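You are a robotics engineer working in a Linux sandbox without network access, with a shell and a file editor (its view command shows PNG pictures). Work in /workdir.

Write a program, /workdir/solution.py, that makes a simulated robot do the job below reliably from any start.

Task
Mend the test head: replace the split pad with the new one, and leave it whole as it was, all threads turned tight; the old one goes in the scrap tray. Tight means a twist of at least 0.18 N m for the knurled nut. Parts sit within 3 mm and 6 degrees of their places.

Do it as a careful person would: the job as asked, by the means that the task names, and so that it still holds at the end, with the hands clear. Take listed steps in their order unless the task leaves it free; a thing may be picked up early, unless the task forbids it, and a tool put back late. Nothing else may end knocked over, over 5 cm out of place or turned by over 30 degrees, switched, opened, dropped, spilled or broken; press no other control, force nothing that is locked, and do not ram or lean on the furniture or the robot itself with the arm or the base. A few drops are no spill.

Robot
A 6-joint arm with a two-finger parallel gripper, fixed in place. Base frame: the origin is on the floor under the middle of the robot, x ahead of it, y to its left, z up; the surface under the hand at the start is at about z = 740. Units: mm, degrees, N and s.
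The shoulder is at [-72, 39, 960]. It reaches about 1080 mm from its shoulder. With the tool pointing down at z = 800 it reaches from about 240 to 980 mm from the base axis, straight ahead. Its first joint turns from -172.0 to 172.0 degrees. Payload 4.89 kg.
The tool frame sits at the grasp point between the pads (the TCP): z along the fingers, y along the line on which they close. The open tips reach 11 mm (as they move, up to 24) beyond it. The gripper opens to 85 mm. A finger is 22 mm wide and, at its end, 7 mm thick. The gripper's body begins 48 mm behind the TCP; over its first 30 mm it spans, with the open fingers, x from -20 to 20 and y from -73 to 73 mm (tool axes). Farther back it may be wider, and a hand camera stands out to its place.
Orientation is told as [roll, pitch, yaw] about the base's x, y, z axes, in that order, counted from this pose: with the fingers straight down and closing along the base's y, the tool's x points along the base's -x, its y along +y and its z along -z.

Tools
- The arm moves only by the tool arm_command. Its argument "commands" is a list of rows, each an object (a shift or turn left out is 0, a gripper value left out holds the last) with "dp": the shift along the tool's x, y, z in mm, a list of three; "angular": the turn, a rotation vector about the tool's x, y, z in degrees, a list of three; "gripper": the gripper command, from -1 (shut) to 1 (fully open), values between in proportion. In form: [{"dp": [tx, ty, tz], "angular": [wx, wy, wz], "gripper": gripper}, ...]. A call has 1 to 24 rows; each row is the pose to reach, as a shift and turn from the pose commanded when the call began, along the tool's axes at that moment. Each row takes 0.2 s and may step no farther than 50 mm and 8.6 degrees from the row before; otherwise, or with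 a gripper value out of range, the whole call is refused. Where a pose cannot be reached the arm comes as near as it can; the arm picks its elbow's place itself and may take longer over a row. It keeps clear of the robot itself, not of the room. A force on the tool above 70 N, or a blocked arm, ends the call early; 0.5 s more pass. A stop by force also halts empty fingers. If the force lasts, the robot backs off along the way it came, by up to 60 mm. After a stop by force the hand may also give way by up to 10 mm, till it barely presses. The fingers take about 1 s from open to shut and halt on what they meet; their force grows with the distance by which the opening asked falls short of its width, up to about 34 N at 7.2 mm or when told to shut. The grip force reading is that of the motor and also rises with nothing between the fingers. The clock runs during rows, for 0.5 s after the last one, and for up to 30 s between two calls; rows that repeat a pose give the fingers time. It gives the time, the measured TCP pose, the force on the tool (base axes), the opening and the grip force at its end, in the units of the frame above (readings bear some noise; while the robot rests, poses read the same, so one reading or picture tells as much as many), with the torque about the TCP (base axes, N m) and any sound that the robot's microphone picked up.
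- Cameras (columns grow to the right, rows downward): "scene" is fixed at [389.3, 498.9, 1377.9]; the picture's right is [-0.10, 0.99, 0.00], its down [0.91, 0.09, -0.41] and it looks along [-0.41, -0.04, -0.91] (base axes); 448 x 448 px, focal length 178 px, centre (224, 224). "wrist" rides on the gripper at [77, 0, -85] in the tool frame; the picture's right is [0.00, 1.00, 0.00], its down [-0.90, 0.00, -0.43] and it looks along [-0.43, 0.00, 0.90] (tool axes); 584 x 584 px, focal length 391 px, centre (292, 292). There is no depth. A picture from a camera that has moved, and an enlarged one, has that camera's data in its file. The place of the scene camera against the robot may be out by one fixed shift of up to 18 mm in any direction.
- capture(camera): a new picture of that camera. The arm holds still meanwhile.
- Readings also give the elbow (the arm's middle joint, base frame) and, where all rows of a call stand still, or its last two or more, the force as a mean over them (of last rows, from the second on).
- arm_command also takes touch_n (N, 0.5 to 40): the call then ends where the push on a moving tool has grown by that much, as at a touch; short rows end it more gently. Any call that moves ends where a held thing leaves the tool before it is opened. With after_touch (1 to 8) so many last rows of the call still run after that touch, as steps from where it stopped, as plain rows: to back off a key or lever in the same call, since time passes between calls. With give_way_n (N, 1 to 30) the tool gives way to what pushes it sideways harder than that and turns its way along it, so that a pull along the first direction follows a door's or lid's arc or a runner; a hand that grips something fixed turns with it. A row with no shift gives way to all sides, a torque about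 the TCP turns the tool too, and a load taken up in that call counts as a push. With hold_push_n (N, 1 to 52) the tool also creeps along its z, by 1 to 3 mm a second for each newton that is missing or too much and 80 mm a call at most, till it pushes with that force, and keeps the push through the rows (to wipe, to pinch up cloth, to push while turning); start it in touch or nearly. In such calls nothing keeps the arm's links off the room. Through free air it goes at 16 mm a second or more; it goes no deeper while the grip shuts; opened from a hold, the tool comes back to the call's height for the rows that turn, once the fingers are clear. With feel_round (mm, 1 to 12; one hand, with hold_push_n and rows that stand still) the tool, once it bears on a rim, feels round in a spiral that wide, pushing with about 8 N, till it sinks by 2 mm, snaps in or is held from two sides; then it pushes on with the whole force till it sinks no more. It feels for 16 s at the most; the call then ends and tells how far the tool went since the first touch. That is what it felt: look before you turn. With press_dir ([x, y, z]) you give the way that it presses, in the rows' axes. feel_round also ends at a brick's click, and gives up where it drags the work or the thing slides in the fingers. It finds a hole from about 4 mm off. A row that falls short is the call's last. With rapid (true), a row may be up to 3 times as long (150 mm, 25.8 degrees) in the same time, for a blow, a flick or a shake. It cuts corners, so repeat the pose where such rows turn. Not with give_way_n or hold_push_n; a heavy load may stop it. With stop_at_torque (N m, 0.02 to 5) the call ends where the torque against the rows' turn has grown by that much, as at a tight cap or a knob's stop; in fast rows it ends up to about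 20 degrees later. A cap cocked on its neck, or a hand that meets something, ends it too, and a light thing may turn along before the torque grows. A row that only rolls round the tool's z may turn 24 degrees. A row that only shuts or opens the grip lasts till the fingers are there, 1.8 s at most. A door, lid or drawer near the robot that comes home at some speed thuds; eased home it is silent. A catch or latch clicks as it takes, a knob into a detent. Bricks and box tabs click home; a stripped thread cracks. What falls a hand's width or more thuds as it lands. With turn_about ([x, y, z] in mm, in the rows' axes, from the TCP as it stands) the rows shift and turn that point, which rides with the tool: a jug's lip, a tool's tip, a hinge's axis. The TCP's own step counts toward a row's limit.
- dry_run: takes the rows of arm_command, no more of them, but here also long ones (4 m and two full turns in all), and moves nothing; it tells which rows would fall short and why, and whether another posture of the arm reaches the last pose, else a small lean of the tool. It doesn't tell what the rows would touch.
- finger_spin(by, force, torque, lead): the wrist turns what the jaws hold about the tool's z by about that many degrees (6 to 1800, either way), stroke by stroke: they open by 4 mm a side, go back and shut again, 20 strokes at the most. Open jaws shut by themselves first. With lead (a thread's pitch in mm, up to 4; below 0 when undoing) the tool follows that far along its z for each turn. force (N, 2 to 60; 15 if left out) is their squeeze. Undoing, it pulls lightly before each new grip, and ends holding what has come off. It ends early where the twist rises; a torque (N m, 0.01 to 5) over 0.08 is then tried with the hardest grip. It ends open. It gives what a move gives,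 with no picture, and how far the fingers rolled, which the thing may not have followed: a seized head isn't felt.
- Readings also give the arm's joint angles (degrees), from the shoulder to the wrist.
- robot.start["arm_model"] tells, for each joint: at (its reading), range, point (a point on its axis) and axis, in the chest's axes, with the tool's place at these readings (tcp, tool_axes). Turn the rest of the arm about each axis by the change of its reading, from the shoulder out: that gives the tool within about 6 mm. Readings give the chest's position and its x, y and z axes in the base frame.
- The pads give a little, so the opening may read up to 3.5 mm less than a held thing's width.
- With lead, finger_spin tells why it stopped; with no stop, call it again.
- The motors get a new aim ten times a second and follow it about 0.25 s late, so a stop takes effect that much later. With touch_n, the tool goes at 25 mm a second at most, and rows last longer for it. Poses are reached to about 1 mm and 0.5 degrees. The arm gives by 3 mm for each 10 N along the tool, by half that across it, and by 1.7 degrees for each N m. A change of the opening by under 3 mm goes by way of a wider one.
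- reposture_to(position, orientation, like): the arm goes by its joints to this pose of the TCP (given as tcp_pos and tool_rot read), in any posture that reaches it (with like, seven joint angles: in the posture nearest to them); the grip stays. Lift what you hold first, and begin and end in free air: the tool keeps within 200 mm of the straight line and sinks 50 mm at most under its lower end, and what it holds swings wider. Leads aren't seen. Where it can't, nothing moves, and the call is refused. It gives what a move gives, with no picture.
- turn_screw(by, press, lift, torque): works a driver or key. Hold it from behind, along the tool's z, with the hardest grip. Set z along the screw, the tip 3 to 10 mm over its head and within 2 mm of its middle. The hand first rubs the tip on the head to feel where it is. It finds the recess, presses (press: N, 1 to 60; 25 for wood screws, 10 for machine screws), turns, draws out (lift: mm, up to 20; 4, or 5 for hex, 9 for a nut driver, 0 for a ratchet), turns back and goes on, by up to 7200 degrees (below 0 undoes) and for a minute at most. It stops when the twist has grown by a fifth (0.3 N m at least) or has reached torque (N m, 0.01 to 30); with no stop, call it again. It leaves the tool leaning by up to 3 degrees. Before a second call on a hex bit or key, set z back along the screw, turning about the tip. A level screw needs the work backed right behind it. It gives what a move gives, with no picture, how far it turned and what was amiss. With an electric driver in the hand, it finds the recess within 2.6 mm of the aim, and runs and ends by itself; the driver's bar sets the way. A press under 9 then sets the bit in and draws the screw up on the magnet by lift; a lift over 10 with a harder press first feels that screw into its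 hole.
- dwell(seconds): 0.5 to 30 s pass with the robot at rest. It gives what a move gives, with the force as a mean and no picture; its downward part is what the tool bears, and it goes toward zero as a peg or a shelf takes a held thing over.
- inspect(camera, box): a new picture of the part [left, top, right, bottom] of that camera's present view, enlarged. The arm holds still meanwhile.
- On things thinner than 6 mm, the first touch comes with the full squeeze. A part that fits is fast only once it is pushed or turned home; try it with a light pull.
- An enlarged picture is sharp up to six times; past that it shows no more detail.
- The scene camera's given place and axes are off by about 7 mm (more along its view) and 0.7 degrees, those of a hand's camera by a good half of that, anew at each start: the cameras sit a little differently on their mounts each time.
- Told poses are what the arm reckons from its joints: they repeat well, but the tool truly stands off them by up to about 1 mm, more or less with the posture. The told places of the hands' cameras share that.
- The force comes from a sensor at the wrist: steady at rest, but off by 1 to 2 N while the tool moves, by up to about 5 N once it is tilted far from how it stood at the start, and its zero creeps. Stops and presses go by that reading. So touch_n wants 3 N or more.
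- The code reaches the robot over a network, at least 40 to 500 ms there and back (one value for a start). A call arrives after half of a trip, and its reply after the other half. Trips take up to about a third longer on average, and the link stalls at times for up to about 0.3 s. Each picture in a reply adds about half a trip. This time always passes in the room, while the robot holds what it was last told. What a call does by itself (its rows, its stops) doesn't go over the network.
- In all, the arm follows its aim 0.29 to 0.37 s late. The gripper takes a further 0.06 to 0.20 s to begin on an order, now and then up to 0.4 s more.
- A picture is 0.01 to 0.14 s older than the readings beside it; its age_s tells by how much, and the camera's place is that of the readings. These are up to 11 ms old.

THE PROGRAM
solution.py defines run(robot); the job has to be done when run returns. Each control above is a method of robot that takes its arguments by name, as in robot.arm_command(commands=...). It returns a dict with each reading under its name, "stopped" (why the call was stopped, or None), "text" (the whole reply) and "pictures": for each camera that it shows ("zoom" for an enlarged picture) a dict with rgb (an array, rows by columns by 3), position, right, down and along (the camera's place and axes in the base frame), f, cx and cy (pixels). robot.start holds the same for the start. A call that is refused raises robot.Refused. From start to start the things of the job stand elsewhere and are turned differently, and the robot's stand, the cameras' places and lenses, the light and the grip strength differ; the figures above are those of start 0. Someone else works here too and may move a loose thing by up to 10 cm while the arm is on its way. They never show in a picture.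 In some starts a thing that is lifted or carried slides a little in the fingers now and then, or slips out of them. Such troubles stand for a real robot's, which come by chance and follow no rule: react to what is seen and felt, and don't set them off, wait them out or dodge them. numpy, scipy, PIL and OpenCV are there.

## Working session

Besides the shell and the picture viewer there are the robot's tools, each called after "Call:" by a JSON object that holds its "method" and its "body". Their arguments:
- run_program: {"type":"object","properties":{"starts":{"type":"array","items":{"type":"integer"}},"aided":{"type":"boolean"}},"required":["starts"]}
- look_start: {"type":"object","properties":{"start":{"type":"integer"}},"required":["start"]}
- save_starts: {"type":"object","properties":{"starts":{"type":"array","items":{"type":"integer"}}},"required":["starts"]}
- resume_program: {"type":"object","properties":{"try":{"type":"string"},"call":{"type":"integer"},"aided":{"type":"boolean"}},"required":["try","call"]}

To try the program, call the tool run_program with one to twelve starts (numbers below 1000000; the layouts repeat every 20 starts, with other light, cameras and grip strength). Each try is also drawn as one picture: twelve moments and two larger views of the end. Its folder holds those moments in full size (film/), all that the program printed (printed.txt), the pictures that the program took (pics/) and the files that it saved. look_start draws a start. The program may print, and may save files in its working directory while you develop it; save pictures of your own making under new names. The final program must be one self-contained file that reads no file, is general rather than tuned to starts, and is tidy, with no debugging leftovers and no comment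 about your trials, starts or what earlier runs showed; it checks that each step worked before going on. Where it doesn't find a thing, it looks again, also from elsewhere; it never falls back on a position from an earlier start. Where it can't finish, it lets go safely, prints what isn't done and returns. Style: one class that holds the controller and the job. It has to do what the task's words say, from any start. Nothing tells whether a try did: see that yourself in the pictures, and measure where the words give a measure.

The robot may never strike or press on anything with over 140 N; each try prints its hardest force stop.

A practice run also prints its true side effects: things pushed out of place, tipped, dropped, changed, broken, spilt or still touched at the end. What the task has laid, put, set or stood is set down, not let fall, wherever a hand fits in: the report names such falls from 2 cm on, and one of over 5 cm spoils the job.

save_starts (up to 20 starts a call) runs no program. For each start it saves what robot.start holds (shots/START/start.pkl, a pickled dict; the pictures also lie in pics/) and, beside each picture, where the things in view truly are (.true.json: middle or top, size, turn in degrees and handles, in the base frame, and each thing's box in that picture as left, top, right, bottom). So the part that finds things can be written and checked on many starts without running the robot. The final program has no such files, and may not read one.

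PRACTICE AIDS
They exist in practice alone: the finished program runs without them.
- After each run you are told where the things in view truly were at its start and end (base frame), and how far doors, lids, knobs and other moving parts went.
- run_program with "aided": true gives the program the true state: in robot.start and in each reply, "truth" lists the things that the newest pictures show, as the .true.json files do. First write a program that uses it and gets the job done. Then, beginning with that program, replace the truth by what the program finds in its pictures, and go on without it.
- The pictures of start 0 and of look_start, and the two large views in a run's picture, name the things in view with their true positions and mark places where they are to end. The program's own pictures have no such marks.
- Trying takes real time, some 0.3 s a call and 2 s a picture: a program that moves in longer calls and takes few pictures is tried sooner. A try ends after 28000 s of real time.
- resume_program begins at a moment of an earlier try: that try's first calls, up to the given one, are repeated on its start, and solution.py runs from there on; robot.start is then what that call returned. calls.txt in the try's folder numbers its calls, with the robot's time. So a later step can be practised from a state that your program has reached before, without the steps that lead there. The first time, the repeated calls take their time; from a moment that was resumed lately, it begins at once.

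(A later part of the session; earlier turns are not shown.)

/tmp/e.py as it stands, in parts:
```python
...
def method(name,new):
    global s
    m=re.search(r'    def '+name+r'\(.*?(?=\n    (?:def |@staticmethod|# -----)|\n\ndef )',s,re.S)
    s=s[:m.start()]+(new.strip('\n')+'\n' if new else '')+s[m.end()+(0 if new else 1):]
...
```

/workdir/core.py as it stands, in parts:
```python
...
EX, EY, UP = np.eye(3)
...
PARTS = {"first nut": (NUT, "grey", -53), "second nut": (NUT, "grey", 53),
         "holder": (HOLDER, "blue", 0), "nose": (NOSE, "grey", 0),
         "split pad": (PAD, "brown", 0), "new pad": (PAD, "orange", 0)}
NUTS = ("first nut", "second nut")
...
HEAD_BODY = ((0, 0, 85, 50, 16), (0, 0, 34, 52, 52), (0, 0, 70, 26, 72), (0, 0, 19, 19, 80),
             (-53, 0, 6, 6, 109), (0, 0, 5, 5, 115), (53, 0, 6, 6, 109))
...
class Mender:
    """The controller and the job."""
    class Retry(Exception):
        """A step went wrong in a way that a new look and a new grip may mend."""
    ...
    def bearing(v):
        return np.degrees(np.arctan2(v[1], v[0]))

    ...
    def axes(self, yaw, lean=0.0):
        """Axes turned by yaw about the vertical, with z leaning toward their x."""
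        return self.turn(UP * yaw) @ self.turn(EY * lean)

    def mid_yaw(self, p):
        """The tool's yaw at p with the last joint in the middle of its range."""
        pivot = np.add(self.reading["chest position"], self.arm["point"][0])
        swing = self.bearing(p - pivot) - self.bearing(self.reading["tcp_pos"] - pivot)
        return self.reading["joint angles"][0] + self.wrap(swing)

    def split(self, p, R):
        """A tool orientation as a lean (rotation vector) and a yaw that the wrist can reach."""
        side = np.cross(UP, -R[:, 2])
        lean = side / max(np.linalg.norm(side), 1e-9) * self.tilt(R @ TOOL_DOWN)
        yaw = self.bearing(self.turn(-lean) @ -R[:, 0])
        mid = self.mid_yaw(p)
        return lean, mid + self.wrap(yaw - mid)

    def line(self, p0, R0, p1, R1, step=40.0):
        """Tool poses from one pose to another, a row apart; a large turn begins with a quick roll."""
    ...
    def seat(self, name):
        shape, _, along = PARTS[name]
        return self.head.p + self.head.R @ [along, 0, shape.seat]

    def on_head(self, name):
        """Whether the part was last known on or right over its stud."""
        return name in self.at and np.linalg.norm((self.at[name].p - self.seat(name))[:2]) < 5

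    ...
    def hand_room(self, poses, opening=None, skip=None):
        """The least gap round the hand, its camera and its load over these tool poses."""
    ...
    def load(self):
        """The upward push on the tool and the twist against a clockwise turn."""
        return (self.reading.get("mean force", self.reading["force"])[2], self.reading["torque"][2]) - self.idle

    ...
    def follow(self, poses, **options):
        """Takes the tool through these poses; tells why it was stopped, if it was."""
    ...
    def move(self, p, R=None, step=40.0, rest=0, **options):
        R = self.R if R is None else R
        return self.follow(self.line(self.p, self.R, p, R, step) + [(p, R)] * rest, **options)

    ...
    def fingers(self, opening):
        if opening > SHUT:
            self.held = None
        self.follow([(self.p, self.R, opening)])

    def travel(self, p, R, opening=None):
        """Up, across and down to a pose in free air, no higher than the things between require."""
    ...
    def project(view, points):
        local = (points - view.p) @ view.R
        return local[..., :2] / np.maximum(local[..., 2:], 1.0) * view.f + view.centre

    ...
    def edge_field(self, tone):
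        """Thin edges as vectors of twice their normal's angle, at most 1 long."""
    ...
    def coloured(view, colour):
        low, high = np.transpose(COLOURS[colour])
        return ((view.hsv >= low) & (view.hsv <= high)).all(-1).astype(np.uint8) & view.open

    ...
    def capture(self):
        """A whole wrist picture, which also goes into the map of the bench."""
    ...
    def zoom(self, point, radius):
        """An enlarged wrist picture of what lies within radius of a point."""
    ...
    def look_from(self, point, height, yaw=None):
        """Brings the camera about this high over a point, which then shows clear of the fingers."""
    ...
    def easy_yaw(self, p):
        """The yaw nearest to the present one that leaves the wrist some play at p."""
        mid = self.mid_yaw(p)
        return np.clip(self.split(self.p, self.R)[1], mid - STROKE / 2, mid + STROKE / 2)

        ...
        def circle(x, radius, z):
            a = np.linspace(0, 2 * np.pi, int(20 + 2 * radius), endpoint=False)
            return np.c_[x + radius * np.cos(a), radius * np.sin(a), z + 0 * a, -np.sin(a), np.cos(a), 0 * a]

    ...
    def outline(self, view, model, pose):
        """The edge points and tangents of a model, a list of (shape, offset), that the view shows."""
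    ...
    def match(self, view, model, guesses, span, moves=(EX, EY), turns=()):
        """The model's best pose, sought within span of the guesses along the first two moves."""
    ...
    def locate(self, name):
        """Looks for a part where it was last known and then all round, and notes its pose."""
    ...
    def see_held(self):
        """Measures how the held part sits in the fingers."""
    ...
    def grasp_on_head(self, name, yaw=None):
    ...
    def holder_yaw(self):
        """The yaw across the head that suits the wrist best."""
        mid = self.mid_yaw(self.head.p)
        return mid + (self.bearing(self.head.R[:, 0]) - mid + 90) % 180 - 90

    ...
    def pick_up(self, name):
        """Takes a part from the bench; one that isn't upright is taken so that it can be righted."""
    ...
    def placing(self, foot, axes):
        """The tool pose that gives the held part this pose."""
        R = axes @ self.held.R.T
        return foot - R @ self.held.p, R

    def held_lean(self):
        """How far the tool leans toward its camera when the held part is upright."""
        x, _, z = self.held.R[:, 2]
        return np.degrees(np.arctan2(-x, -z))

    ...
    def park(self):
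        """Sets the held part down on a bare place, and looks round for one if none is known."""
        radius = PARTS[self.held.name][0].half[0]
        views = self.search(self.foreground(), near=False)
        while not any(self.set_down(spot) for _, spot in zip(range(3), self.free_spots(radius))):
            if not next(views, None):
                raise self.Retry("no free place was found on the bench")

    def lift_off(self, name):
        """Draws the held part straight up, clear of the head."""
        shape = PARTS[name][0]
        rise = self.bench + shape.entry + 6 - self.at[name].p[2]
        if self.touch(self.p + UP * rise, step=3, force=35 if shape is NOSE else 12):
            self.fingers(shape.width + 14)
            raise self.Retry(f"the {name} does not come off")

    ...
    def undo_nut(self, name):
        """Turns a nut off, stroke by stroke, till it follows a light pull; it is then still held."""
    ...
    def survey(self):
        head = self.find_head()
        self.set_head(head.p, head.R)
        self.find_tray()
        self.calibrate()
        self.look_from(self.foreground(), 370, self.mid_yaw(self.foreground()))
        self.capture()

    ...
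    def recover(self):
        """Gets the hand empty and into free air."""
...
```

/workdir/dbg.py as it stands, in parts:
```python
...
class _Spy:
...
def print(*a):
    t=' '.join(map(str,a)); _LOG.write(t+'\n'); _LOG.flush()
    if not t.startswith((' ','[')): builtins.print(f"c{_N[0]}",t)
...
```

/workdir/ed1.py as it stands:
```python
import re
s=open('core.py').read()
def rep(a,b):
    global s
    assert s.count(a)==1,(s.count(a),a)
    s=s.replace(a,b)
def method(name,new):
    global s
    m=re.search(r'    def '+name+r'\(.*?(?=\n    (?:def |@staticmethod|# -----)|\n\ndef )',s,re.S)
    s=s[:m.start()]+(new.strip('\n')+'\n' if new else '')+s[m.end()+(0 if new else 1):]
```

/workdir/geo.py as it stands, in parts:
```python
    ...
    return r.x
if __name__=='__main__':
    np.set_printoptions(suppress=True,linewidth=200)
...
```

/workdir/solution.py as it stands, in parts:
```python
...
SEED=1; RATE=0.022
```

View /tmp/m.png

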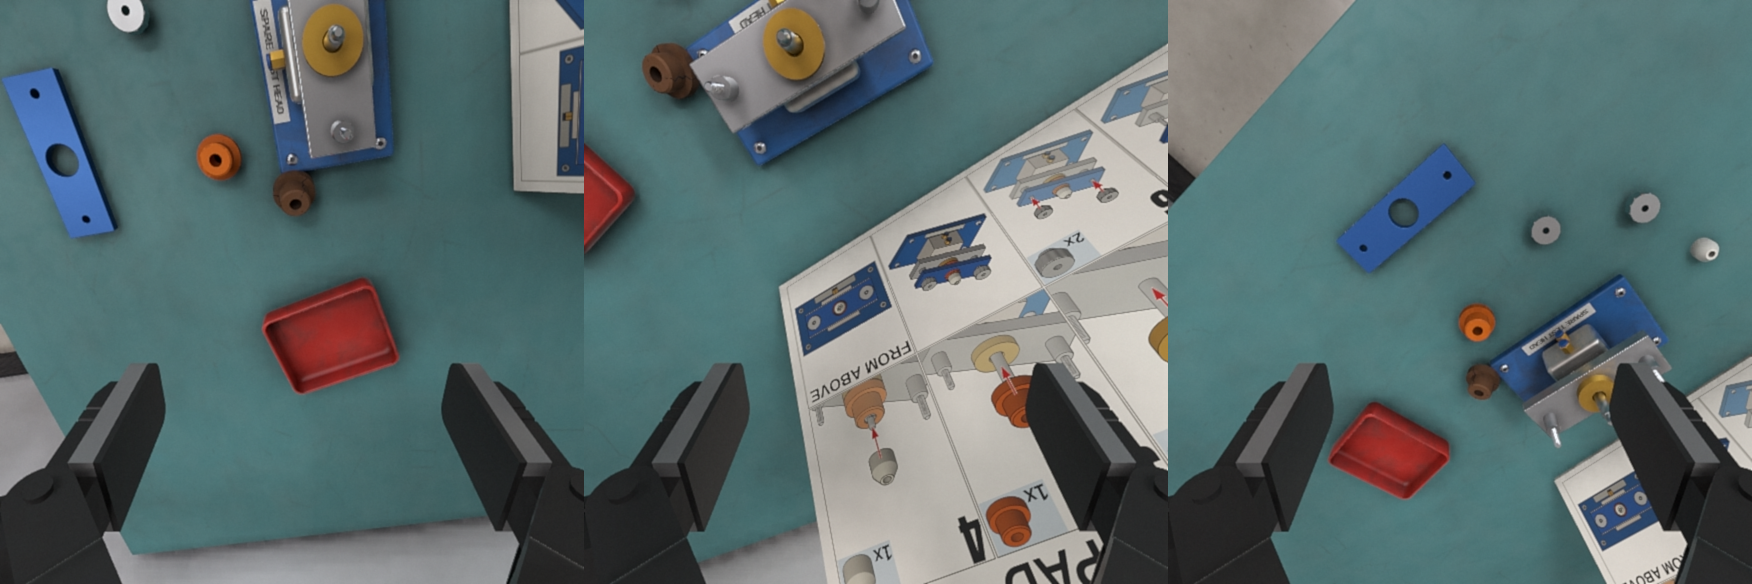

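```bash
cd /workdir && cp core.py core_v3.py && cat ed1.py - > /tmp/e.py <<'EOF'
method('match_part','''
    def match_part(self, view, name, *search):
        """As match, for one part; support is nil where the part's colour isn't there.

        Steel may mirror the mat, so for it a clear outline is enough.
        """
        shape, colour, _ = PARTS[name]
        pose = self.match(view, [(shape, np.zeros(3))], *search)
        if pose.support and (colour != "grey" or pose.support < 0.6):
            pixels = self.project(view, self.outline(view, [(shape, np.zeros(3))], pose)[0])
            body = cv2.fillConvexPoly(np.zeros_like(view.open), cv2.convexHull(pixels.astype(np.int32)), 1) & view.open
            pose.support *= (self.coloured(view, colour) & body).sum() > 0.3 * body.sum()
        return pose
''')
open('core.py','w').write(s)
EOF
python3 /tmp/e.py
cat > drill.py <<'EOF'

# ---- drop drill (development only): lets parts fall near the head and records the aftermath
def _truth(m,name):
    tr=m.robot.capture(camera='wrist')['truth']
    return [t for t in tr if t['name'].split()[-1]==name.split()[-1] and (name[-3:]!='pad' or t['name']==name)]
def _drop(m,name,rng):
    shape=PARTS[name][0]; seat=m.seat(name)
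    d=rng.uniform(4,85); way=m.axes(m.bearing(-m.head.p)+rng.uniform(-110,110))[:,0]
    p=m.p.copy(); end=p+way*(d+60)
    while m.hand_room(m.line(p,m.R,end,m.R,10))<10 and p[2]<m.bench+220: p=p+UP*6; end=end+UP*6
    m.move(p,step=15,rest=1)
    still=rng.random()<0.6
    op=m.reading['opening']+6; m.held=None
    if still:
        m.move(p+way*d,rest=2); m.fingers(op)
    else:
        m.move(p+way*(d-45),rest=2); q=m.p.copy()
        m.follow([(q+way*30,m.R,op),(q+way*60,m.R),(q+way*90,m.R)])
    m.at[name]=m.pose(np.r_[m.p[:2],m.bench+125],m.at[name].R)
    m.move(m.p+UP*30,step=15,rest=8)
    return d,still
_SHOT=[0]
def _record(m,name,note):
    shots=[]
    for swing in (0,120,-120):
        m.look_from(m.head.p,320,m.mid_yaw(m.head.p)+swing)
        whole=m.capture(); close=m.zoom(m.head.p+UP*40,125)
        shots.append([{k:(np.clip(v,0,255).round().astype(np.uint8) if k=='rgb' else v) for k,v in vars(x).items() if k not in('hsv','tone','edges')} for x in (whole,close)])
    tr=_truth(m,name); _SHOT[0]+=1
    print('DROP',_SHOT[0],name,note,'->',[(((np.array(t['centre'])-m.head.p)@m.head.R).round().tolist(),t.get('tilt')) for t in tr])
    d={k:v for k,v in m.__dict__.items() if k not in ('robot','grid','first_view','reading')}
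    d['reading']={k:v for k,v in m.reading.items() if k!='pictures'}
    pickle.dump((name,tr,shots,d),open(f'drop_{_SHOT[0]}.pkl','wb'))
def _fetch(m,name):
    for k in range(5):
        try:
            if k: m.recover()
            m.locate(name)
            if m.on_head(name):
                m.undo_nut(name) if name in NUTS else m.grasp_on_head(name)
                m.lift_off(name)
            else: m.pick_up(name)
            m.see_held()
            if abs(m.held_lean())>10:
                m.park(); raise m.Retry('straighter grip')
            return True
        except m.Retry as e: print('   retry',e)
        except m.Unfinished as e: print('LOST',name,e); return False
    print('GAVE UP',name); return False
def run(robot):
    m=Mender(_Spy(robot)); rng=np.random.default_rng(int(np.asarray(robot.start['pictures']['wrist']['rgb'],int).sum())+SEED)
    m.survey(); m.locate('new pad')
    import itertools
    full=Mender.search
    Mender.search=lambda s,*a,**k: itertools.islice(full(s,*a,**k),3)
    for name in (*NUTS,'holder','nose','split pad'):
        try:
            m.undo_nut(name) if name in NUTS else m.grasp_on_head(name)
            m.lift_off(name); home=m.at[name]
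            for k in range(COUNT[name]):
                if k:
                    yaw=m.holder_yaw()+180*(m.held.R[1,1]<0) if name=='holder' else m.easy_yaw(home.p)
                    m.travel(*m.placing(home.p+UP*3,m.axes(yaw)))
                d,still=_drop(m,name,rng); _record(m,name,f"d{d:.0f} {'still' if still else 'moving'}")
                if not _fetch(m,name): m.at.pop(name); break
            if m.held: m.park()
        except (m.Retry,m.Unfinished) as e:
            print('drill ends:',e); break
EOF
(cat core.py dbg.py drill.py; echo "SEED=1; COUNT={'first nut':1,'second nut':2,'holder':2,'nose':2,'split pad':3}") > solution.py; python3 -c "import ast;ast.parse(open('solution.py').read())"; df -h . | tail -1; nproc
```

```text
/dev/vda        252G  7.9G   74G  10% /
2
```

Call:
{"method": "run_program", "body": {"starts": [0,1,2,3,4,5,6,7,8,9,10,11], "aided": true}}

```text
start 0: the program ran to its end; ended at 408 s after 192 calls; force stops 0; side effects: none; picture: runs/021_start0/film.png
truly, at the start (base frame, mm): backing ring middle [228.0, 685.0, 816.0], turned 0.0 degrees; new pad middle [355.0, 533.0, 752.0], turned -57.0 degrees; pad holder middle [228.0, 685.0, 834.0], turned 0.0 degrees; centring nose middle [228.0, 685.0, 855.0], turned 0.0 degrees; knurled nut middle [175.0, 685.0, 848.0], turned 0.0 degrees; knurled nut middle [281.0, 685.0, 848.0], turned 0.0 degrees; split pad middle [228.0, 685.0, 832.0], turned 0.0 degrees; scrap top [461.0, 643.0, 744.0], turned -172.0 degrees
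truly, at the end (base frame, mm): new pad middle [355.0, 533.0, 752.0], turned -57.0 degrees; pad holder middle [94.0, 563.0, 745.0], turned 11.0 degrees; centring nose middle [228.0, 685.0, 855.0], turned 0.0 degrees; knurled nut middle [108.0, 745.0, 752.0], turned -157.0 degrees; knurled nut middle [267.0, 753.0, 749.0], turned 108.0 degrees; split pad middle [228.0, 685.0, 832.0], turned 0.0 degrees; scrap top [461.0, 643.0, 744.0], turned -172.0 degrees; leaflet middle [270.0, 890.0, 873.0], turned 13.0 degrees; scrap tray middle [461.0, 643.0, 753.0], turned -172.0 degrees
c68 DROP 1 first nut d72 moving -> [([-120.0, 60.0, 12.0], 43), ([52.0, 0.0, 108.0], 0)]
c76 LOST first nut the first nut was not found
c112 DROP 2 second nut d46 still -> [([-120.0, 60.0, 12.0], 43), ([39.0, 68.0, 9.0], 180)]
c140 GAVE UP second nut
c158 DROP 3 holder d69 still -> [([-40.0, -157.0, 5.0], 180)]
c182 DROP 4 holder d16 moving -> [([44.0, -209.0, 5.0], 180)]
c192 drill ends: the holder slipped out of the fingers

start 1: the program ran to its end; ended at 681 s after 402 calls; force stops 0; side effects: th nut on the floor; picture: runs/021_start1/film.png
truly, at the start (base frame, mm): new pad middle [389.0, 584.0, 752.0], turned -18.0 degrees; pad holder middle [328.0, 685.0, 834.0], turned 0.0 degrees; centring nose middle [328.0, 685.0, 855.0], turned 0.0 degrees; knurled nut middle [275.0, 685.0, 848.0], turned 0.0 degrees; knurled nut middle [381.0, 685.0, 848.0], turned 0.0 degrees; scrap top [585.0, 657.0, 744.0], turned 103.0 degrees
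truly, at the end (base frame, mm): backing ring middle [328.0, 685.0, 816.0], turned 0.0 degrees; new pad middle [379.0, 555.0, 752.0], turned -21.0 degrees; pad holder middle [378.0, 562.0, 764.0], turned -1.0 degrees; centring nose middle [358.0, 601.0, 751.0], turned -32.0 degrees; knurled nut middle [241.0, 564.0, 749.0], turned -46.0 degrees; split pad middle [328.0, 685.0, 832.0], turned 74.0 degrees; scrap top [585.0, 657.0, 744.0], turned 103.0 degrees; scrap tray middle [585.0, 657.0, 753.0], turned 103.0 degrees; leaflet middle [245.0, 919.0, 873.0], turned 5.0 degrees
c66 DROP 1 first nut d77 still -> [([-150.0, -30.0, 9.0], 180), ([53.0, 0.0, 108.0], 0)]
c147 DROP 2 second nut d82 still -> [([-87.0, -121.0, 9.0], 0), ([150.0, -52.0, 9.0], 180)]
c201 DROP 3 second nut d58 moving -> [([-87.0, -121.0, 9.0], 0), ([39.0, 18.0, 108.0], 0)]
c209 LOST second nut the second nut was not found
c227 DROP 4 holder d5 still -> [([-0.0, 0.0, 94.0], 0)]
c249 DROP 5 holder d74 still -> [([50.0, -123.0, 24.0], 145)]
c257 LOST holder the holder was not found
c275 DROP 6 nose d38 still -> [([30.0, -84.0, 11.0], 90)]
c296 GAVE UP nose
c314 DROP 7 split pad d16 moving -> [([156.0, 102.0, 16.0], 111)]
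c370 DROP 8 split pad d58 still -> []
c396 DROP 9 split pad d34 moving -> [([-0.0, 0.0, 92.0], 0)]
c402 LOST split pad the split pad was not found

start 2: the program ran to its end; ended at 713 s after 363 calls; force stops 0; side effects: th nut on the floor; picture: runs/021_start2/film.png
truly, at the start (base frame, mm): new pad middle [624.0, 470.0, 752.0], turned 176.0 degrees; pad holder middle [378.0, 635.0, 834.0], turned 0.0 degrees; centring nose middle [378.0, 635.0, 855.0], turned 0.0 degrees; knurled nut middle [325.0, 635.0, 848.0], turned 0.0 degrees; knurled nut middle [431.0, 635.0, 848.0], turned 0.0 degrees; split pad middle [378.0, 635.0, 832.0], turned 0.0 degrees; scrap top [547.0, 674.0, 744.0], turned -44.0 degrees
truly, at the end (base frame, mm): backing ring middle [378.0, 635.0, 816.0], turned 0.0 degrees; new pad middle [624.0, 470.0, 752.0], turned 176.0 degrees; pad holder middle [378.0, 551.0, 745.0], turned 2.0 degrees; centring nose middle [326.0, 823.0, 750.0], turned 35.0 degrees; knurled nut middle [293.0, 513.0, 749.0], turned 107.0 degrees; split pad middle [216.0, 604.0, 752.0], turned 161.0 degrees; scrap top [547.0, 674.0, 744.0], turned -44.0 degrees; leaflet middle [294.0, 930.0, 873.0], turned 8.0 degrees; scrap tray middle [547.0, 674.0, 753.0], turned -44.0 degrees
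c66 DROP 1 first nut d67 moving -> [([-123.0, 124.0, 9.0], 180), ([53.0, 0.0, 108.0], 0)]
c157 DROP 2 second nut d24 still -> [([-85.0, -122.0, 9.0], 0), ([30.0, 8.0, 108.0], 0)]
c168 LOST second nut the second nut was not found
c186 DROP 3 holder d67 still -> [([-0.0, -84.0, 5.0], 0)]
c205 GAVE UP holder
c223 DROP 4 nose d32 moving -> [([-52.0, 188.0, 10.0], 124)]
c229 LOST nose the nose was not found
c247 DROP 5 split pad d74 still -> [([-254.0, -109.0, 12.0], 0)]
c273 DROP 6 split pad d18 still -> [([-113.0, 152.0, 12.0], 180)]
c333 DROP 7 split pad d57 still -> [([50.0, -186.0, 16.0], 111)]

start 3: the program ran to its end; ended at 607 s after 346 calls; force stops 0; side effects: th nose on the floor; th nut on the floor; th pad old was dropped, not set down; picture: runs/021_start3/film.png
truly, at the start (base frame, mm): new pad middle [465.0, 478.0, 752.0], turned -133.0 degrees; pad holder middle [278.0, 535.0, 834.0], turned 0.0 degrees; centring nose middle [278.0, 535.0, 855.0], turned 0.0 degrees; knurled nut middle [225.0, 535.0, 848.0], turned 0.0 degrees; knurled nut middle [331.0, 535.0, 848.0], turned 0.0 degrees; split pad middle [278.0, 535.0, 832.0], turned 0.0 degrees; scrap top [498.0, 595.0, 744.0], turned 0.0 degrees
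truly, at the end (base frame, mm): backing ring middle [278.0, 535.0, 816.0], turned 0.0 degrees; new pad middle [465.0, 478.0, 752.0], turned -133.0 degrees; pad holder middle [313.0, 433.0, 745.0], turned -12.0 degrees; knurled nut middle [317.0, 473.0, 752.0], turned -136.0 degrees; split pad middle [104.0, 372.0, 752.0], turned 62.0 degrees; scrap top [498.0, 595.0, 744.0], turned 0.0 degrees
c64 DROP 1 first nut d51 still -> [([-199.0, -394.0, 3.0], 56), ([54.0, 0.0, 108.0], 0)]
c77 LOST first nut the first nut was not found
c113 DROP 2 second nut d72 still -> [([-202.0, -393.0, 2.0], 56), ([49.0, -96.0, 9.0], 0)]
c137 DROP 3 second nut d38 moving -> [([-202.0, -393.0, 2.0], 56), ([42.0, 18.0, 113.0], 93)]
c159 LOST second nut the second nut was not found
c177 DROP 4 holder d19 still -> [([37.0, -96.0, 5.0], 180)]
c213 GAVE UP holder
c231 DROP 5 nose d12 moving -> []
c272 DROP 6 nose d83 still -> []
c278 LOST nose the nose was not found
c296 DROP 7 split pad d11 still -> [([-174.0, -162.0, 12.0], 0)]
c346 GAVE UP split pad

start 4: the program ran to its end; ended at 468 s after 240 calls; force stops 0; side effects: th pad old on the floor; th pad old was dropped, not set down; picture: runs/021_start4/film.png
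truly, at the start (base frame, mm): new pad middle [302.0, 495.0, 752.0], turned 90.0 degrees; pad holder middle [328.0, 635.0, 834.0], turned 0.0 degrees; centring nose middle [328.0, 635.0, 855.0], turned 0.0 degrees; knurled nut middle [275.0, 635.0, 848.0], turned 0.0 degrees; knurled nut middle [381.0, 635.0, 848.0], turned 0.0 degrees; split pad middle [328.0, 635.0, 832.0], turned 0.0 degrees; scrap top [522.0, 570.0, 744.0], turned 71.0 degrees
truly, at the end (base frame, mm): backing ring middle [328.0, 635.0, 816.0], turned 0.0 degrees; new pad middle [296.0, 475.0, 753.0], turned 80.0 degrees; pad holder middle [335.0, 490.0, 750.0], turned -41.0 degrees; knurled nut middle [172.0, 621.0, 749.0], turned -50.0 degrees; knurled nut middle [290.0, 334.0, 754.0], turned 28.0 degrees; scrap top [522.0, 570.0, 744.0], turned 71.0 degrees; scrap tray middle [522.0, 570.0, 753.0], turned 71.0 degrees; leaflet middle [440.0, 882.0, 873.0], turned -16.0 degrees
c64 DROP 1 first nut d17 still -> [([-122.0, 15.0, 8.0], 180), ([53.0, 0.0, 107.0], 0)]
c153 DROP 2 second nut d55 still -> [([-156.0, -13.0, 8.0], 0), ([-39.0, -300.0, 13.0], 90)]
c163 LOST second nut the second nut was not found
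c181 DROP 3 holder d60 moving -> [([7.0, -145.0, 9.0], 13)]
c190 LOST holder the holder was not found
c208 DROP 4 nose d55 still -> [([-188.0, -555.0, -683.0], 20)]
c216 LOST nose the nose was not found
c234 DROP 5 split pad d85 still -> [([-44.0, -1861.0, -725.0], 111)]
c240 LOST split pad the split pad was not found

start 5: the program ran to its end; ended at 554 s after 284 calls; force stops 0; side effects: th pad old was dropped, not set down; picture: runs/021_start5/film.png
truly, at the start (base frame, mm): backing ring middle [328.0, 635.0, 816.0], turned 0.0 degrees; new pad middle [470.0, 524.0, 752.0], turned -93.0 degrees; pad holder middle [328.0, 635.0, 834.0], turned 0.0 degrees; centring nose middle [328.0, 635.0, 855.0], turned 0.0 degrees; knurled nut middle [275.0, 635.0, 848.0], turned 0.0 degrees; knurled nut middle [381.0, 635.0, 848.0], turned 0.0 degrees; split pad middle [328.0, 635.0, 832.0], turned 0.0 degrees; scrap top [479.0, 669.0, 744.0], turned 82.0 degrees; scrap tray middle [479.0, 669.0, 753.0], turned 82.0 degrees
truly, at the end (base frame, mm): backing ring middle [328.0, 635.0, 816.0], turned 0.0 degrees; new pad middle [470.0, 524.0, 752.0], turned -93.0 degrees; pad holder middle [132.0, 529.0, 745.0], turned 9.0 degrees; centring nose middle [366.0, 620.0, 821.0], turned -6.0 degrees; knurled nut middle [272.0, 558.0, 749.0], turned -147.0 degrees; knurled nut middle [380.0, 884.0, 754.0], turned 94.0 degrees; split pad middle [525.0, 838.0, 752.0], turned -95.0 degrees; scrap top [480.0, 669.0, 744.0], turned 82.0 degrees; scrap tray middle [480.0, 669.0, 753.0], turned 82.0 degrees
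c66 DROP 1 first nut d38 moving -> [([-49.0, -12.0, 109.0], 7), ([53.0, 0.0, 108.0], 0)]
c75 LOST first nut the first nut was not found
c111 DROP 2 second nut d48 moving -> [([-49.0, -11.0, 109.0], 9)]
c137 LOST second nut the second nut was not found
c155 DROP 3 holder d25 still -> [([0.0, -174.0, 5.0], 180)]
c181 DROP 4 holder d25 moving -> [([14.0, -151.0, 5.0], 180)]
c213 DROP 5 nose d40 still -> [([38.0, -15.0, 81.0], 0)]
c259 GAVE UP nose
c277 DROP 6 split pad d11 moving -> []
c284 LOST split pad the split pad was not found

start 6: the program ran to its end; ended at 630 s after 367 calls; force stops 0; side effects: none; picture: runs/021_start6/film.png
truly, at the start (base frame, mm): backing ring middle [278.0, 735.0, 816.0], turned 0.0 degrees; new pad middle [461.0, 695.0, 752.0], turned 50.0 degrees; pad holder middle [278.0, 735.0, 834.0], turned 0.0 degrees; scrap top [498.0, 795.0, 744.0], turned 0.0 degrees
truly, at the end (base frame, mm): pad holder middle [375.0, 847.0, 745.0], turned -153.0 degrees; knurled nut middle [319.0, 530.0, 749.0], turned 81.0 degrees; split pad middle [212.0, 600.0, 752.0], turned 137.0 degrees; scrap top [499.0, 795.0, 744.0], turned 0.0 degrees; leaflet middle [168.0, 933.0, 873.0], turned 18.0 degrees; scrap tray middle [499.0, 795.0, 753.0], turned 0.0 degrees
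c66 DROP 1 first nut d14 still -> [([-142.0, -50.0, 13.0], 90), ([53.0, 0.0, 107.0], 0)]
c134 DROP 2 second nut d78 moving -> [([33.0, -147.0, 8.0], 0), ([70.0, 140.0, 11.0], 44)]
c141 LOST second nut the second nut was not found
c159 DROP 3 holder d55 still -> []
c185 DROP 4 holder d51 moving -> [([97.0, 111.0, 4.0], 180)]
c221 GAVE UP holder
c239 DROP 5 nose d28 moving -> [([1.0, -3.0, 117.0], 25)]
c261 GAVE UP nose
c279 DROP 6 split pad d10 moving -> [([-43.0, 89.0, 11.0], 0)]
c320 DROP 7 split pad d12 still -> [([22.0, -78.0, 11.0], 0)]
c347 DROP 8 split pad d46 still -> [([-12.0, -225.0, 11.0], 0)]

start 7: the program ran to its end; ended at 812 s after 427 calls; force stops 0; side effects: none; picture: runs/021_start7/film.png
truly, at the start (base frame, mm): backing ring middle [328.0, 735.0, 816.0], turned 0.0 degrees; new pad middle [362.0, 539.0, 752.0], turned -152.0 degrees; pad holder middle [328.0, 735.0, 834.0], turned 0.0 degrees; centring nose middle [328.0, 735.0, 855.0], turned 0.0 degrees; knurled nut middle [275.0, 735.0, 848.0], turned 0.0 degrees; knurled nut middle [381.0, 735.0, 848.0], turned 0.0 degrees; split pad middle [328.0, 735.0, 832.0], turned 0.0 degrees; scrap top [548.0, 795.0, 744.0], turned 0.0 degrees
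truly, at the end (base frame, mm): backing ring middle [328.0, 735.0, 816.0], turned 0.0 degrees; new pad middle [366.0, 532.0, 753.0], turned -149.0 degrees; pad holder middle [412.0, 584.0, 750.0], turned 18.0 degrees; centring nose middle [195.0, 636.0, 749.0], turned -27.0 degrees; knurled nut middle [272.0, 596.0, 749.0], turned 105.0 degrees; knurled nut middle [172.0, 716.0, 749.0], turned 164.0 degrees; split pad middle [300.0, 740.0, 830.0], turned 21.0 degrees; scrap top [548.0, 795.0, 744.0], turned 0.0 degrees; leaflet middle [251.0, 947.0, 873.0], turned -5.0 degrees; scrap tray middle [548.0, 795.0, 753.0], turned 0.0 degrees
c66 DROP 1 first nut d55 still -> [([-42.0, -195.0, 8.0], 180), ([53.0, 0.0, 107.0], 0)]
c150 DROP 2 second nut d49 still -> [([-56.0, -139.0, 8.0], 0), ([141.0, -35.0, 8.0], 180)]
c209 DROP 3 second nut d60 still -> [([-56.0, -139.0, 8.0], 0), ([164.0, -14.0, 8.0], 180)]
c276 DROP 4 holder d39 still -> [([84.0, -151.0, 9.0], 168)]
c287 LOST holder the holder was not found
c305 DROP 5 nose d68 still -> [([-27.0, -126.0, 8.0], 0)]
c329 DROP 6 nose d39 still -> [([-33.0, -185.0, 8.0], 0)]
c363 DROP 7 split pad d50 still -> [([-20.0, -97.0, 15.0], 111)]
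c419 DROP 8 split pad d23 still -> [([-28.0, 5.0, 89.0], 18)]
c427 LOST split pad the split pad was not found

start 8: the program ran to its end; ended at 680 s after 367 calls; force stops 0; side effects: th nut on the floor; picture: runs/021_start8/film.png
truly, at the start (base frame, mm): backing ring middle [378.0, 685.0, 816.0], turned 0.0 degrees; new pad middle [253.0, 791.0, 752.0], turned -2.0 degrees; pad holder middle [378.0, 685.0, 834.0], turned 0.0 degrees; centring nose middle [378.0, 685.0, 855.0], turned 0.0 degrees; knurled nut middle [325.0, 685.0, 848.0], turned 0.0 degrees; split pad middle [378.0, 685.0, 832.0], turned 0.0 degrees
truly, at the end (base frame, mm): new pad middle [253.0, 791.0, 752.0], turned -2.0 degrees; pad holder middle [434.0, 558.0, 745.0], turned 31.0 degrees; knurled nut middle [316.0, 563.0, 749.0], turned 117.0 degrees; split pad middle [217.0, 653.0, 752.0], turned -93.0 degrees; leaflet middle [373.0, 993.0, 873.0], turned -2.0 degrees; scrap tray middle [598.0, 745.0, 753.0], turned 0.0 degrees
c64 DROP 1 first nut d39 still -> [([53.0, 0.0, 108.0], 0)]
c86 LOST first nut the first nut was not found
c122 DROP 2 second nut d49 still -> [([45.0, -49.0, 21.0], 0)]
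c131 LOST second nut the second nut was not found
c149 DROP 3 holder d44 still -> [([58.0, -127.0, 5.0], 0)]
c185 GAVE UP holder
c203 DROP 4 nose d15 moving -> []
c264 GAVE UP nose
c282 DROP 5 split pad d40 still -> [([-27.0, -203.0, 12.0], 0)]
c308 DROP 6 split pad d32 still -> [([310.0, -204.0, 16.0], 111)]
c353 DROP 7 split pad d50 moving -> [([-181.0, -126.0, 12.0], 0)]

start 9: the program ran to its end; ended at 550 s after 306 calls; force stops 0; side effects: th nut on the floor; th pad old was dropped, not set down; picture: runs/021_start9/film.png
truly, at the start (base frame, mm): new pad middle [446.0, 554.0, 752.0], turned -120.0 degrees; pad holder middle [328.0, 685.0, 834.0], turned 0.0 degrees; centring nose middle [328.0, 685.0, 855.0], turned 0.0 degrees; knurled nut middle [275.0, 685.0, 848.0], turned 0.0 degrees; knurled nut middle [381.0, 685.0, 848.0], turned 0.0 degrees; split pad middle [328.0, 685.0, 832.0], turned 0.0 degrees; scrap top [567.0, 607.0, 744.0], turned 167.0 degrees
truly, at the end (base frame, mm): backing ring middle [328.0, 686.0, 816.0], turned 0.0 degrees; new pad middle [458.0, 550.0, 752.0], turned -104.0 degrees; pad holder middle [284.0, 768.0, 745.0], turned 0.0 degrees; centring nose middle [250.0, 432.0, 749.0], turned 147.0 degrees; knurled nut middle [405.0, 456.0, 754.0], turned -109.0 degrees; split pad middle [285.0, 764.0, 764.0], turned -130.0 degrees; scrap top [567.0, 607.0, 744.0], turned 167.0 degrees; scrap tray middle [567.0, 607.0, 753.0], turned 167.0 degrees; leaflet middle [365.0, 994.0, 873.0], turned -6.0 degrees
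c66 DROP 1 first nut d61 moving -> [([575.0, -643.0, -726.0], 90), ([52.0, -0.0, 108.0], 0)]
c73 LOST first nut the first nut was not found
c109 DROP 2 second nut d33 moving -> [([575.0, -643.0, -726.0], 90), ([43.0, -12.0, 113.0], 90)]
c117 LOST second nut the second nut was not found
c135 DROP 3 holder d58 still -> [([-45.0, 83.0, 5.0], 180)]
c156 GAVE UP holder
c174 DROP 4 nose d80 moving -> [([-78.0, -253.0, 9.0], 0)]
c182 LOST nose the nose was not found
c200 DROP 5 split pad d61 still -> [([-5.0, -215.0, 16.0], 111)]
c244 DROP 6 split pad d66 still -> [([13.0, -222.0, 12.0], 180)]
c299 DROP 7 split pad d9 moving -> [([-44.0, 79.0, 24.0], 98)]
c306 LOST split pad the split pad was not found

start 10: the program ran to its end; ended at 614 s after 302 calls; force stops 0; side effects: th pad old was dropped, not set down; picture: runs/021_start10/film.png
truly, at the start (base frame, mm): backing ring middle [178.0, 685.0, 816.0], turned 0.0 degrees; new pad middle [179.0, 771.0, 752.0], turned 24.0 degrees; pad holder middle [178.0, 685.0, 834.0], turned 0.0 degrees; centring nose middle [178.0, 685.0, 855.0], turned 0.0 degrees; knurled nut middle [125.0, 685.0, 848.0], turned 0.0 degrees; knurled nut middle [231.0, 685.0, 848.0], turned 0.0 degrees; split pad middle [178.0, 685.0, 832.0], turned 0.0 degrees; scrap top [410.0, 643.0, 744.0], turned -130.0 degrees; scrap tray middle [410.0, 643.0, 753.0], turned -130.0 degrees
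truly, at the end (base frame, mm): backing ring middle [179.0, 685.0, 816.0], turned -7.0 degrees; new pad middle [179.0, 771.0, 752.0], turned 24.0 degrees; pad holder middle [164.0, 508.0, 745.0], turned 0.0 degrees; centring nose middle [82.0, 817.0, 751.0], turned -157.0 degrees; knurled nut middle [385.0, 459.0, 749.0], turned 177.0 degrees; knurled nut middle [246.0, 676.0, 761.0], turned -93.0 degrees; split pad middle [551.0, 390.0, 756.0], turned 37.0 degrees; scrap top [410.0, 643.0, 744.0], turned -130.0 degrees; leaflet middle [143.0, 935.0, 873.0], turned -5.0 degrees; scrap tray middle [410.0, 643.0, 753.0], turned -130.0 degrees
c66 DROP 1 first nut d44 moving -> [([-53.0, 0.0, 114.0], 0), ([53.0, 0.0, 108.0], 0)]
c74 LOST first nut the first nut was not found
c110 DROP 2 second nut d61 moving -> [([-53.0, 0.0, 114.0], 0), ([68.0, -9.0, 21.0], 0)]
c120 LOST second nut the second nut was not found
c138 DROP 3 holder d5 still -> [([1.0, 0.0, 94.0], 0)]
c160 DROP 4 holder d5 still -> [([-1.0, 0.0, 94.0], 0)]
c190 DROP 5 nose d10 moving -> [([-96.0, 132.0, 11.0], 90)]
c208 LOST nose the nose was not found
c226 DROP 6 split pad d28 still -> [([7.0, -243.0, 12.0], 0)]
c252 DROP 7 split pad d32 still -> [([46.0, -133.0, 16.0], 111)]
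c294 DROP 8 split pad d36 still -> [([373.0, -295.0, 16.0], 111)]
c302 LOST split pad the split pad was not found

start 11: the program ran to its end; ended at 793 s after 418 calls; force stops 0; side effects: th nut on the floor; picture: runs/021_start11/film.png
truly, at the start (base frame, mm): new pad middle [363.0, 869.0, 752.0], turned 79.0 degrees; pad holder middle [278.0, 685.0, 834.0], turned 0.0 degrees; centring nose middle [278.0, 685.0, 855.0], turned 0.0 degrees; knurled nut middle [225.0, 685.0, 848.0], turned 0.0 degrees; knurled nut middle [331.0, 685.0, 848.0], turned 0.0 degrees; scrap top [455.0, 628.0, 744.0], turned 97.0 degrees
truly, at the end (base frame, mm): backing ring middle [278.0, 685.0, 816.0], turned 0.0 degrees; new pad middle [363.0, 869.0, 752.0], turned 79.0 degrees; pad holder middle [128.0, 480.0, 745.0], turned 10.0 degrees; centring nose middle [271.0, 525.0, 749.0], turned 121.0 degrees; split pad middle [278.0, 685.0, 832.0], turned -75.0 degrees; scrap top [455.0, 628.0, 744.0], turned 97.0 degrees; scrap tray middle [455.0, 628.0, 753.0], turned 97.0 degrees
c64 DROP 1 first nut d7 moving -> [([-52.0, 102.0, 9.0], 180), ([53.0, -1.0, 108.0], 0)]
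c150 DROP 2 second nut d25 moving -> [([-158.0, -18.0, 9.0], 0), ([32.0, -18.0, 113.0], 90)]
c158 LOST second nut the second nut was not found
c176 DROP 3 holder d80 moving -> [([-40.0, -176.0, 5.0], 0)]
c208 DROP 4 holder d61 moving -> [([27.0, -122.0, 5.0], 180)]
c240 DROP 5 nose d81 moving -> [([-10.0, -338.0, 10.0], 124)]
c296 DROP 6 nose d85 still -> [([-62.0, -312.0, 9.0], 0)]
c328 DROP 7 split pad d83 still -> [([-101.0, -51.0, 12.0], 180)]
c384 DROP 8 split pad d54 moving -> []
c412 DROP 9 split pad d22 moving -> [([0.0, -1.0, 92.0], 0)]
c418 LOST split pad the split pad was not found
```

```bash
cd /workdir && for i in 0 1 2 3 4 5 6 7 8 9 10 11; do echo "== $i"; grep -E "DROP|LOST|GAVE|retry|see_lying|see_on_head|drill" runs/021_start$i/log.txt | awk '/DROP/{if(bad)printf "%s",buf; buf="";bad=0} {buf=buf substr($0,1,150) "\n"} /LOST|GAVE|drill/{bad=1} END{if(bad)printf "%s",buf}' | sed -E 's/\[[0-9]+ c/[c/; s/ +/ /g' | awk '{k=$0; gsub(/[-0-9. ]+/,"",k); if(k==p1||k==p2){n++}else{print}; p2=p1;p1=k}' | grep -v LOST; done
```

```text
== 0
DROP 1 first nut d72 moving -> [([-120.0, 60.0, 12.0], 43), ([52.0, 0.0, 108.0], 0)]
 [c75] see_lying first nut [263.91 642.78 739.9 ] -> None 
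DROP 2 second nut d46 still -> [([-120.0, 60.0, 12.0], 43), ([39.0, 68.0, 9.0], 180)]
 [c114] see_on_head second nut -> None 
 [c117] see_lying second nut [250.6 644.35 739.9 ] -> None 
 [c124] see_lying second nut [267.98 752.06 739.9 ] -> <[267.98 752.64 757.9 ] yaw0.0 tilt180.0 s0.53> 
 retry the hand has no room there
GAVE UP second nut
DROP 4 holder d16 moving -> [([44.0, -209.0, 5.0], 180)]
 [c185] see_lying holder [275.28 476.13 739.9 ] -> <[274.53 475.07 739.9 ] yaw9.5 tilt0.0 s0.71> 
drill ends: the holder slipped out of the fingers
== 1
DROP 3 second nut d58 moving -> [([-87.0, -121.0, 9.0], 0), ([39.0, 18.0, 108.0], 0)]
 [c206] see_lying second nut [391.02 715.36 740.4 ] -> None 
DROP 5 holder d74 still -> [([50.0, -123.0, 24.0], 145)]
 [c254] see_lying holder [377.08 560.6 740.4 ] -> None 
DROP 6 nose d38 still -> [([30.0, -84.0, 11.0], 90)]
 [c277] see_on_head nose -> None 
 [c280] see_lying nose [357.31 600.78 740.4 ] -> <[353.4 593.7 750.9] yaw57.8 tilt90.0 s0.78> 
 retry the hand has no room there
GAVE UP nose
DROP 9 split pad d34 moving -> [([-0.0, 0.0, 92.0], 0)]
== 2
DROP 2 second nut d24 still -> [([-85.0, -122.0, 9.0], 0), ([30.0, 8.0, 108.0], 0)]
 [c159] see_on_head second nut -> None 
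 [c164] see_lying second nut [408.15 675.48 740.4 ] -> None 
DROP 3 holder d67 still -> [([-0.0, -84.0, 5.0], 0)]
 [c189] see_lying holder [378.07 551.22 740.4 ] -> <[377.66 551.52 740.4 ] yaw2.4 tilt0.0 s0.68> 
 retry the hand has no room there
GAVE UP holder
DROP 4 nose d32 moving -> [([-52.0, 188.0, 10.0], 124)]
== 3
DROP 1 first nut d51 still -> [([-199.0, -394.0, 3.0], 56), ([54.0, 0.0, 108.0], 0)]
 [c66] see_on_head first nut -> None 
 [c69] see_lying first nut [259.61 493.31 739.6 ] -> None 
DROP 3 second nut d38 moving -> [([-202.0, -393.0, 2.0], 56), ([42.0, 18.0, 113.0], 93)]
 [c140] see_lying second nut [295.9 494.42 739.6 ] -> None 
 [c146] see_lying second nut [312.85 571.56 739.6 ] -> <[298.56 563.28 753.2 ] yaw31.5 tilt90.0 s0.50> 
 retry the hand has no room there
 [c150] see_lying second nut [371.61 527.13 739.6 ] -> None 
DROP 4 holder d19 still -> [([37.0, -96.0, 5.0], 180)]
 [c179] see_on_head holder -> None 
 [c182] see_lying holder [314.93 436.38 739.6 ] -> <[314.04 436.41 739.6 ] yaw-192.0 tilt0.0 s0.73> 
 retry the fingers met something on their way round the holder
GAVE UP holder
DROP 6 nose d83 still -> []
DROP 7 split pad d11 still -> [([-174.0, -162.0, 12.0], 0)]
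 [c298] see_on_head split pad -> None 
 [c301] see_lying split pad [119.63 380.94 739.6 ] -> None 
 [c304] see_lying split pad [109.77 386.35 739.6 ] -> <[111.68 374.37 764.53] yaw0.0 tilt180.0 s0.57> 
 retry the split pad is no longer where it was seen
 retry the fingers missed the split pad
GAVE UP split pad
== 4
DROP 2 second nut d55 still -> [([-156.0, -13.0, 8.0], 0), ([-39.0, -300.0, 13.0], 90)]
 [c155] see_on_head second nut -> None 
 [c158] see_lying second nut [353.84 590.34 740.7 ] -> None 
DROP 3 holder d60 moving -> [([7.0, -145.0, 9.0], 13)]
 [c184] see_lying holder [338.38 486.66 740.7 ] -> None 
DROP 4 nose d55 still -> [([-188.0, -555.0, -683.0], 20)]
 [c210] see_on_head nose -> None 
DROP 5 split pad d85 still -> [([-44.0, -1861.0, -725.0], 111)]
== 5
DROP 1 first nut d38 moving -> [([-49.0, -12.0, 109.0], 7), ([53.0, 0.0, 108.0], 0)]
 [c71] see_lying first nut [336.15 694.2 740. ] -> None 
DROP 2 second nut d48 moving -> [([-49.0, -11.0, 109.0], 9)]
 [c114] see_lying second nut [348.33 590.54 740. ] -> None 
 [c119] see_lying second nut [346.2 598.45 740. ] -> <[333.9 610.64 753.6 ] yaw-89.7 tilt90.0 s0.58> 
 retry the hand has no room there
 [c125] see_lying second nut [252.29 656.61 740. ] -> None 
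 [c128] see_lying second nut [518.69 264.17 740. ] -> <[505.42 262.06 745.35] yaw-89.5 tilt44.0 s0.68> 
 retry the second nut is no longer where it was seen
DROP 5 nose d40 still -> [([38.0, -15.0, 81.0], 0)]
 [c215] see_on_head nose -> None 
 [c218] see_lying nose [273.19 555.46 740. ] -> <[280.3 555.23 750.5 ] yaw-222.6 tilt90.0 s0.45> 
 retry the hand has no room there
 [c222] see_lying nose [272.47 555.67 740. ] -> None 
 [c225] see_lying nose [272.71 554.73 740. ] -> <[278. 556.02 750.5 ] yaw-149.6 tilt90.0 s0.48> 
 retry the fingers missed the nose
GAVE UP nose
DROP 6 split pad d11 moving -> []
 [c282] see_lying split pad [522.45 822.47 740. ] -> None 
== 6
DROP 2 second nut d78 moving -> [([33.0, -147.0, 8.0], 0), ([70.0, 140.0, 11.0], 44)]
 [c141] see_lying second nut [312.37 693.3 741.3 ] -> None 
DROP 4 holder d51 moving -> [([97.0, 111.0, 4.0], 180)]
 [c190] see_lying holder [375.38 847.31 741.3 ] -> <[374.52 846.19 741.3 ] yaw27.2 tilt0.0 s0.62> 
 retry the fingers met something on their way round the holder
GAVE UP holder
DROP 5 nose d28 moving -> [([1.0, -3.0, 117.0], 25)]
 [c242] see_lying nose [310.49 555.33 741.3 ] -> None 
 [c245] see_lying nose [309.91 562.29 741.3 ] -> <[304.56 561.11 751.8 ] yaw0.8 tilt90.0 s0.59> 
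 retry the hand has no room there
GAVE UP nose
== 7
DROP 4 holder d39 still -> [([84.0, -151.0, 9.0], 168)]
 [c278] see_on_head holder -> None 
 [c281] see_lying holder [414.15 579.8 741. ] -> None 
DROP 8 split pad d23 still -> [([-28.0, 5.0, 89.0], 18)]
 [c421] see_on_head split pad -> None 
== 8
DROP 1 first nut d39 still -> [([53.0, 0.0, 108.0], 0)]
 [c66] see_on_head first nut -> None 
 [c71] see_lying first nut [486.84 713.31 740. ] -> None 
 [c74] see_lying first nut [359.91 645.2 740. ] -> <[354.18 634.75 753.6 ] yaw76.4 tilt90.0 s0.53> 
 retry the hand has no room there
 [c82] see_lying first nut [423.9 643.92 740. ] -> None 
DROP 2 second nut d49 still -> [([45.0, -49.0, 21.0], 0)]
 [c124] see_on_head second nut -> None 
 [c127] see_lying second nut [354.39 644.15 740. ] -> None 
DROP 3 holder d44 still -> [([58.0, -127.0, 5.0], 0)]
 [c151] see_on_head holder -> None 
 [c154] see_lying holder [435.45 557.55 740. ] -> <[436. 557.29 740. ] yaw32.2 tilt0.0 s0.75> 
 retry the fingers met something on their way round the holder
GAVE UP holder
DROP 4 nose d15 moving -> []
 [c205] see_on_head nose -> None 
 [c208] see_lying nose [423.02 594.54 740. ] -> None 
 [c214] see_lying nose [422.08 594.15 740. ] -> <[416.61 591. 750.5 ] yaw77.1 tilt90.0 s0.52> 
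 retry straighter grip
 retry the fingers missed the nose
GAVE UP nose
== 9
DROP 1 first nut d61 moving -> [([575.0, -643.0, -726.0], 90), ([52.0, -0.0, 108.0], 0)]
 [c73] see_lying first nut [497.51 689.54 740.2 ] -> None 
DROP 2 second nut d33 moving -> [([575.0, -643.0, -726.0], 90), ([43.0, -12.0, 113.0], 90)]
 [c116] see_lying second nut [551.5 317.85 740.2 ] -> None 
DROP 3 holder d58 still -> [([-45.0, 83.0, 5.0], 180)]
 [c137] see_on_head holder -> None 
 [c140] see_lying holder [284.49 768.68 740.2 ] -> <[283.88 768.66 740.2 ] yaw-0.5 tilt0.0 s0.71> 
 retry the hand has no room there
GAVE UP holder
DROP 4 nose d80 moving -> [([-78.0, -253.0, 9.0], 0)]
 [c181] see_lying nose [406.59 451.98 740.2 ] -> None 
DROP 7 split pad d9 moving -> [([-44.0, 79.0, 24.0], 98)]
 [c304] see_lying split pad [281.25 772.72 740.2 ] -> None 
== 10
DROP 1 first nut d44 moving -> [([-53.0, 0.0, 114.0], 0), ([53.0, 0.0, 108.0], 0)]
 [c71] see_lying first nut [146.55 724.82 740.1 ] -> None 
DROP 2 second nut d61 moving -> [([-53.0, 0.0, 114.0], 0), ([68.0, -9.0, 21.0], 0)]
 [c113] see_lying second nut [364.66 666.18 740.1 ] -> None 
DROP 5 nose d10 moving -> [([-96.0, 132.0, 11.0], 90)]
 [c192] see_on_head nose -> None 
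 [c195] see_lying nose [381.48 457.03 740.1 ] -> <[372.05 459.38 750.6 ] yaw43.4 tilt90.0 s0.54> 
 retry the nose is no longer where it was seen
 [c202] see_lying nose [382.12 457.24 740.1 ] -> None 
DROP 8 split pad d36 still -> [([373.0, -295.0, 16.0], 111)]
 [c296] see_on_head split pad -> None 
== 11
DROP 2 second nut d25 moving -> [([-158.0, -18.0, 9.0], 0), ([32.0, -18.0, 113.0], 90)]
 [c155] see_lying second nut [528.24 955.68 739.6 ] -> None 
DROP 9 split pad d22 moving -> [([0.0, -1.0, 92.0], 0)]
```

```bash
cd /workdir && cat > off7.py <<'EOF'
import pickle, glob, sys, time, numpy as np, cv2
from types import SimpleNamespace
import core
from core import *
np.set_printoptions(suppress=True,precision=2,linewidth=200)
def drop(run,k,batch='021'):
    name,tr,shots,d=pickle.load(open(f'runs/{batch}_start{run}/drop_{k}.pkl','rb'))
    m=Mender.__new__(Mender); m.__dict__.update(d)
    t=np.arange(m.corner,-m.corner,m.cell); m.grid=np.stack(np.meshgrid(t,t,indexing='ij'),-1)
    def view(i,j):
        v=SimpleNamespace(**shots[i][j]); v.rgb=v.rgb.astype(np.float32)
        v.hsv=cv2.cvtColor(v.rgb*m.gain/255,cv2.COLOR_RGB2HSV); v.hsv[...,0]=(v.hsv[...,0]+40)%360-40
        v.tone=22*np.sqrt(v.rgb+10); v.edges=m.edge_field(v.tone); return v
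    return m,name,tr,view
def draw(m,v,shape,pose,im=None,col=(255,0,255)):
    im=np.clip(v.rgb,0,255).astype(np.uint8)[...,::-1].copy() if im is None else im
    pts=m.outline(v,[(shape,np.zeros(3))],pose)[0]
    for u in (m.project(v,pts) if len(pts) else []): cv2.circle(im,(int(round(u[0])),int(round(u[1]))),2,col,-1)
    return im
if __name__=='__main__':
    ims=[]
    for run,k in((7,8),(5,5)):
        m,name,tr,view=drop(run,k)
        for i in range(3):
            v=view(i,1); im=np.clip(v.rgb,0,255).astype(np.uint8)[...,::-1].copy()
            for x,y,a,b,top in HEAD_BODY:
                c=m.project(v,m.head.p+np.array([(x+a,y+b,top),(x-a,y+b,top),(x-a,y-b,top),(x+a,y-b,top)])@m.head.R.T)
                cv2.polylines(im,[c.round().astype(np.int32)],True,(0,255,255),1)
            ims.append(cv2.resize(im,(620,620),interpolation=cv2.INTER_AREA))
    print(v.rgb.shape)
    cv2.imwrite('/tmp/m.png',np.vstack([np.hstack(ims[:3]),np.hstack(ims[3:])]))
EOF
python3 off7.py
```

```text
(584, 584, 3)
```

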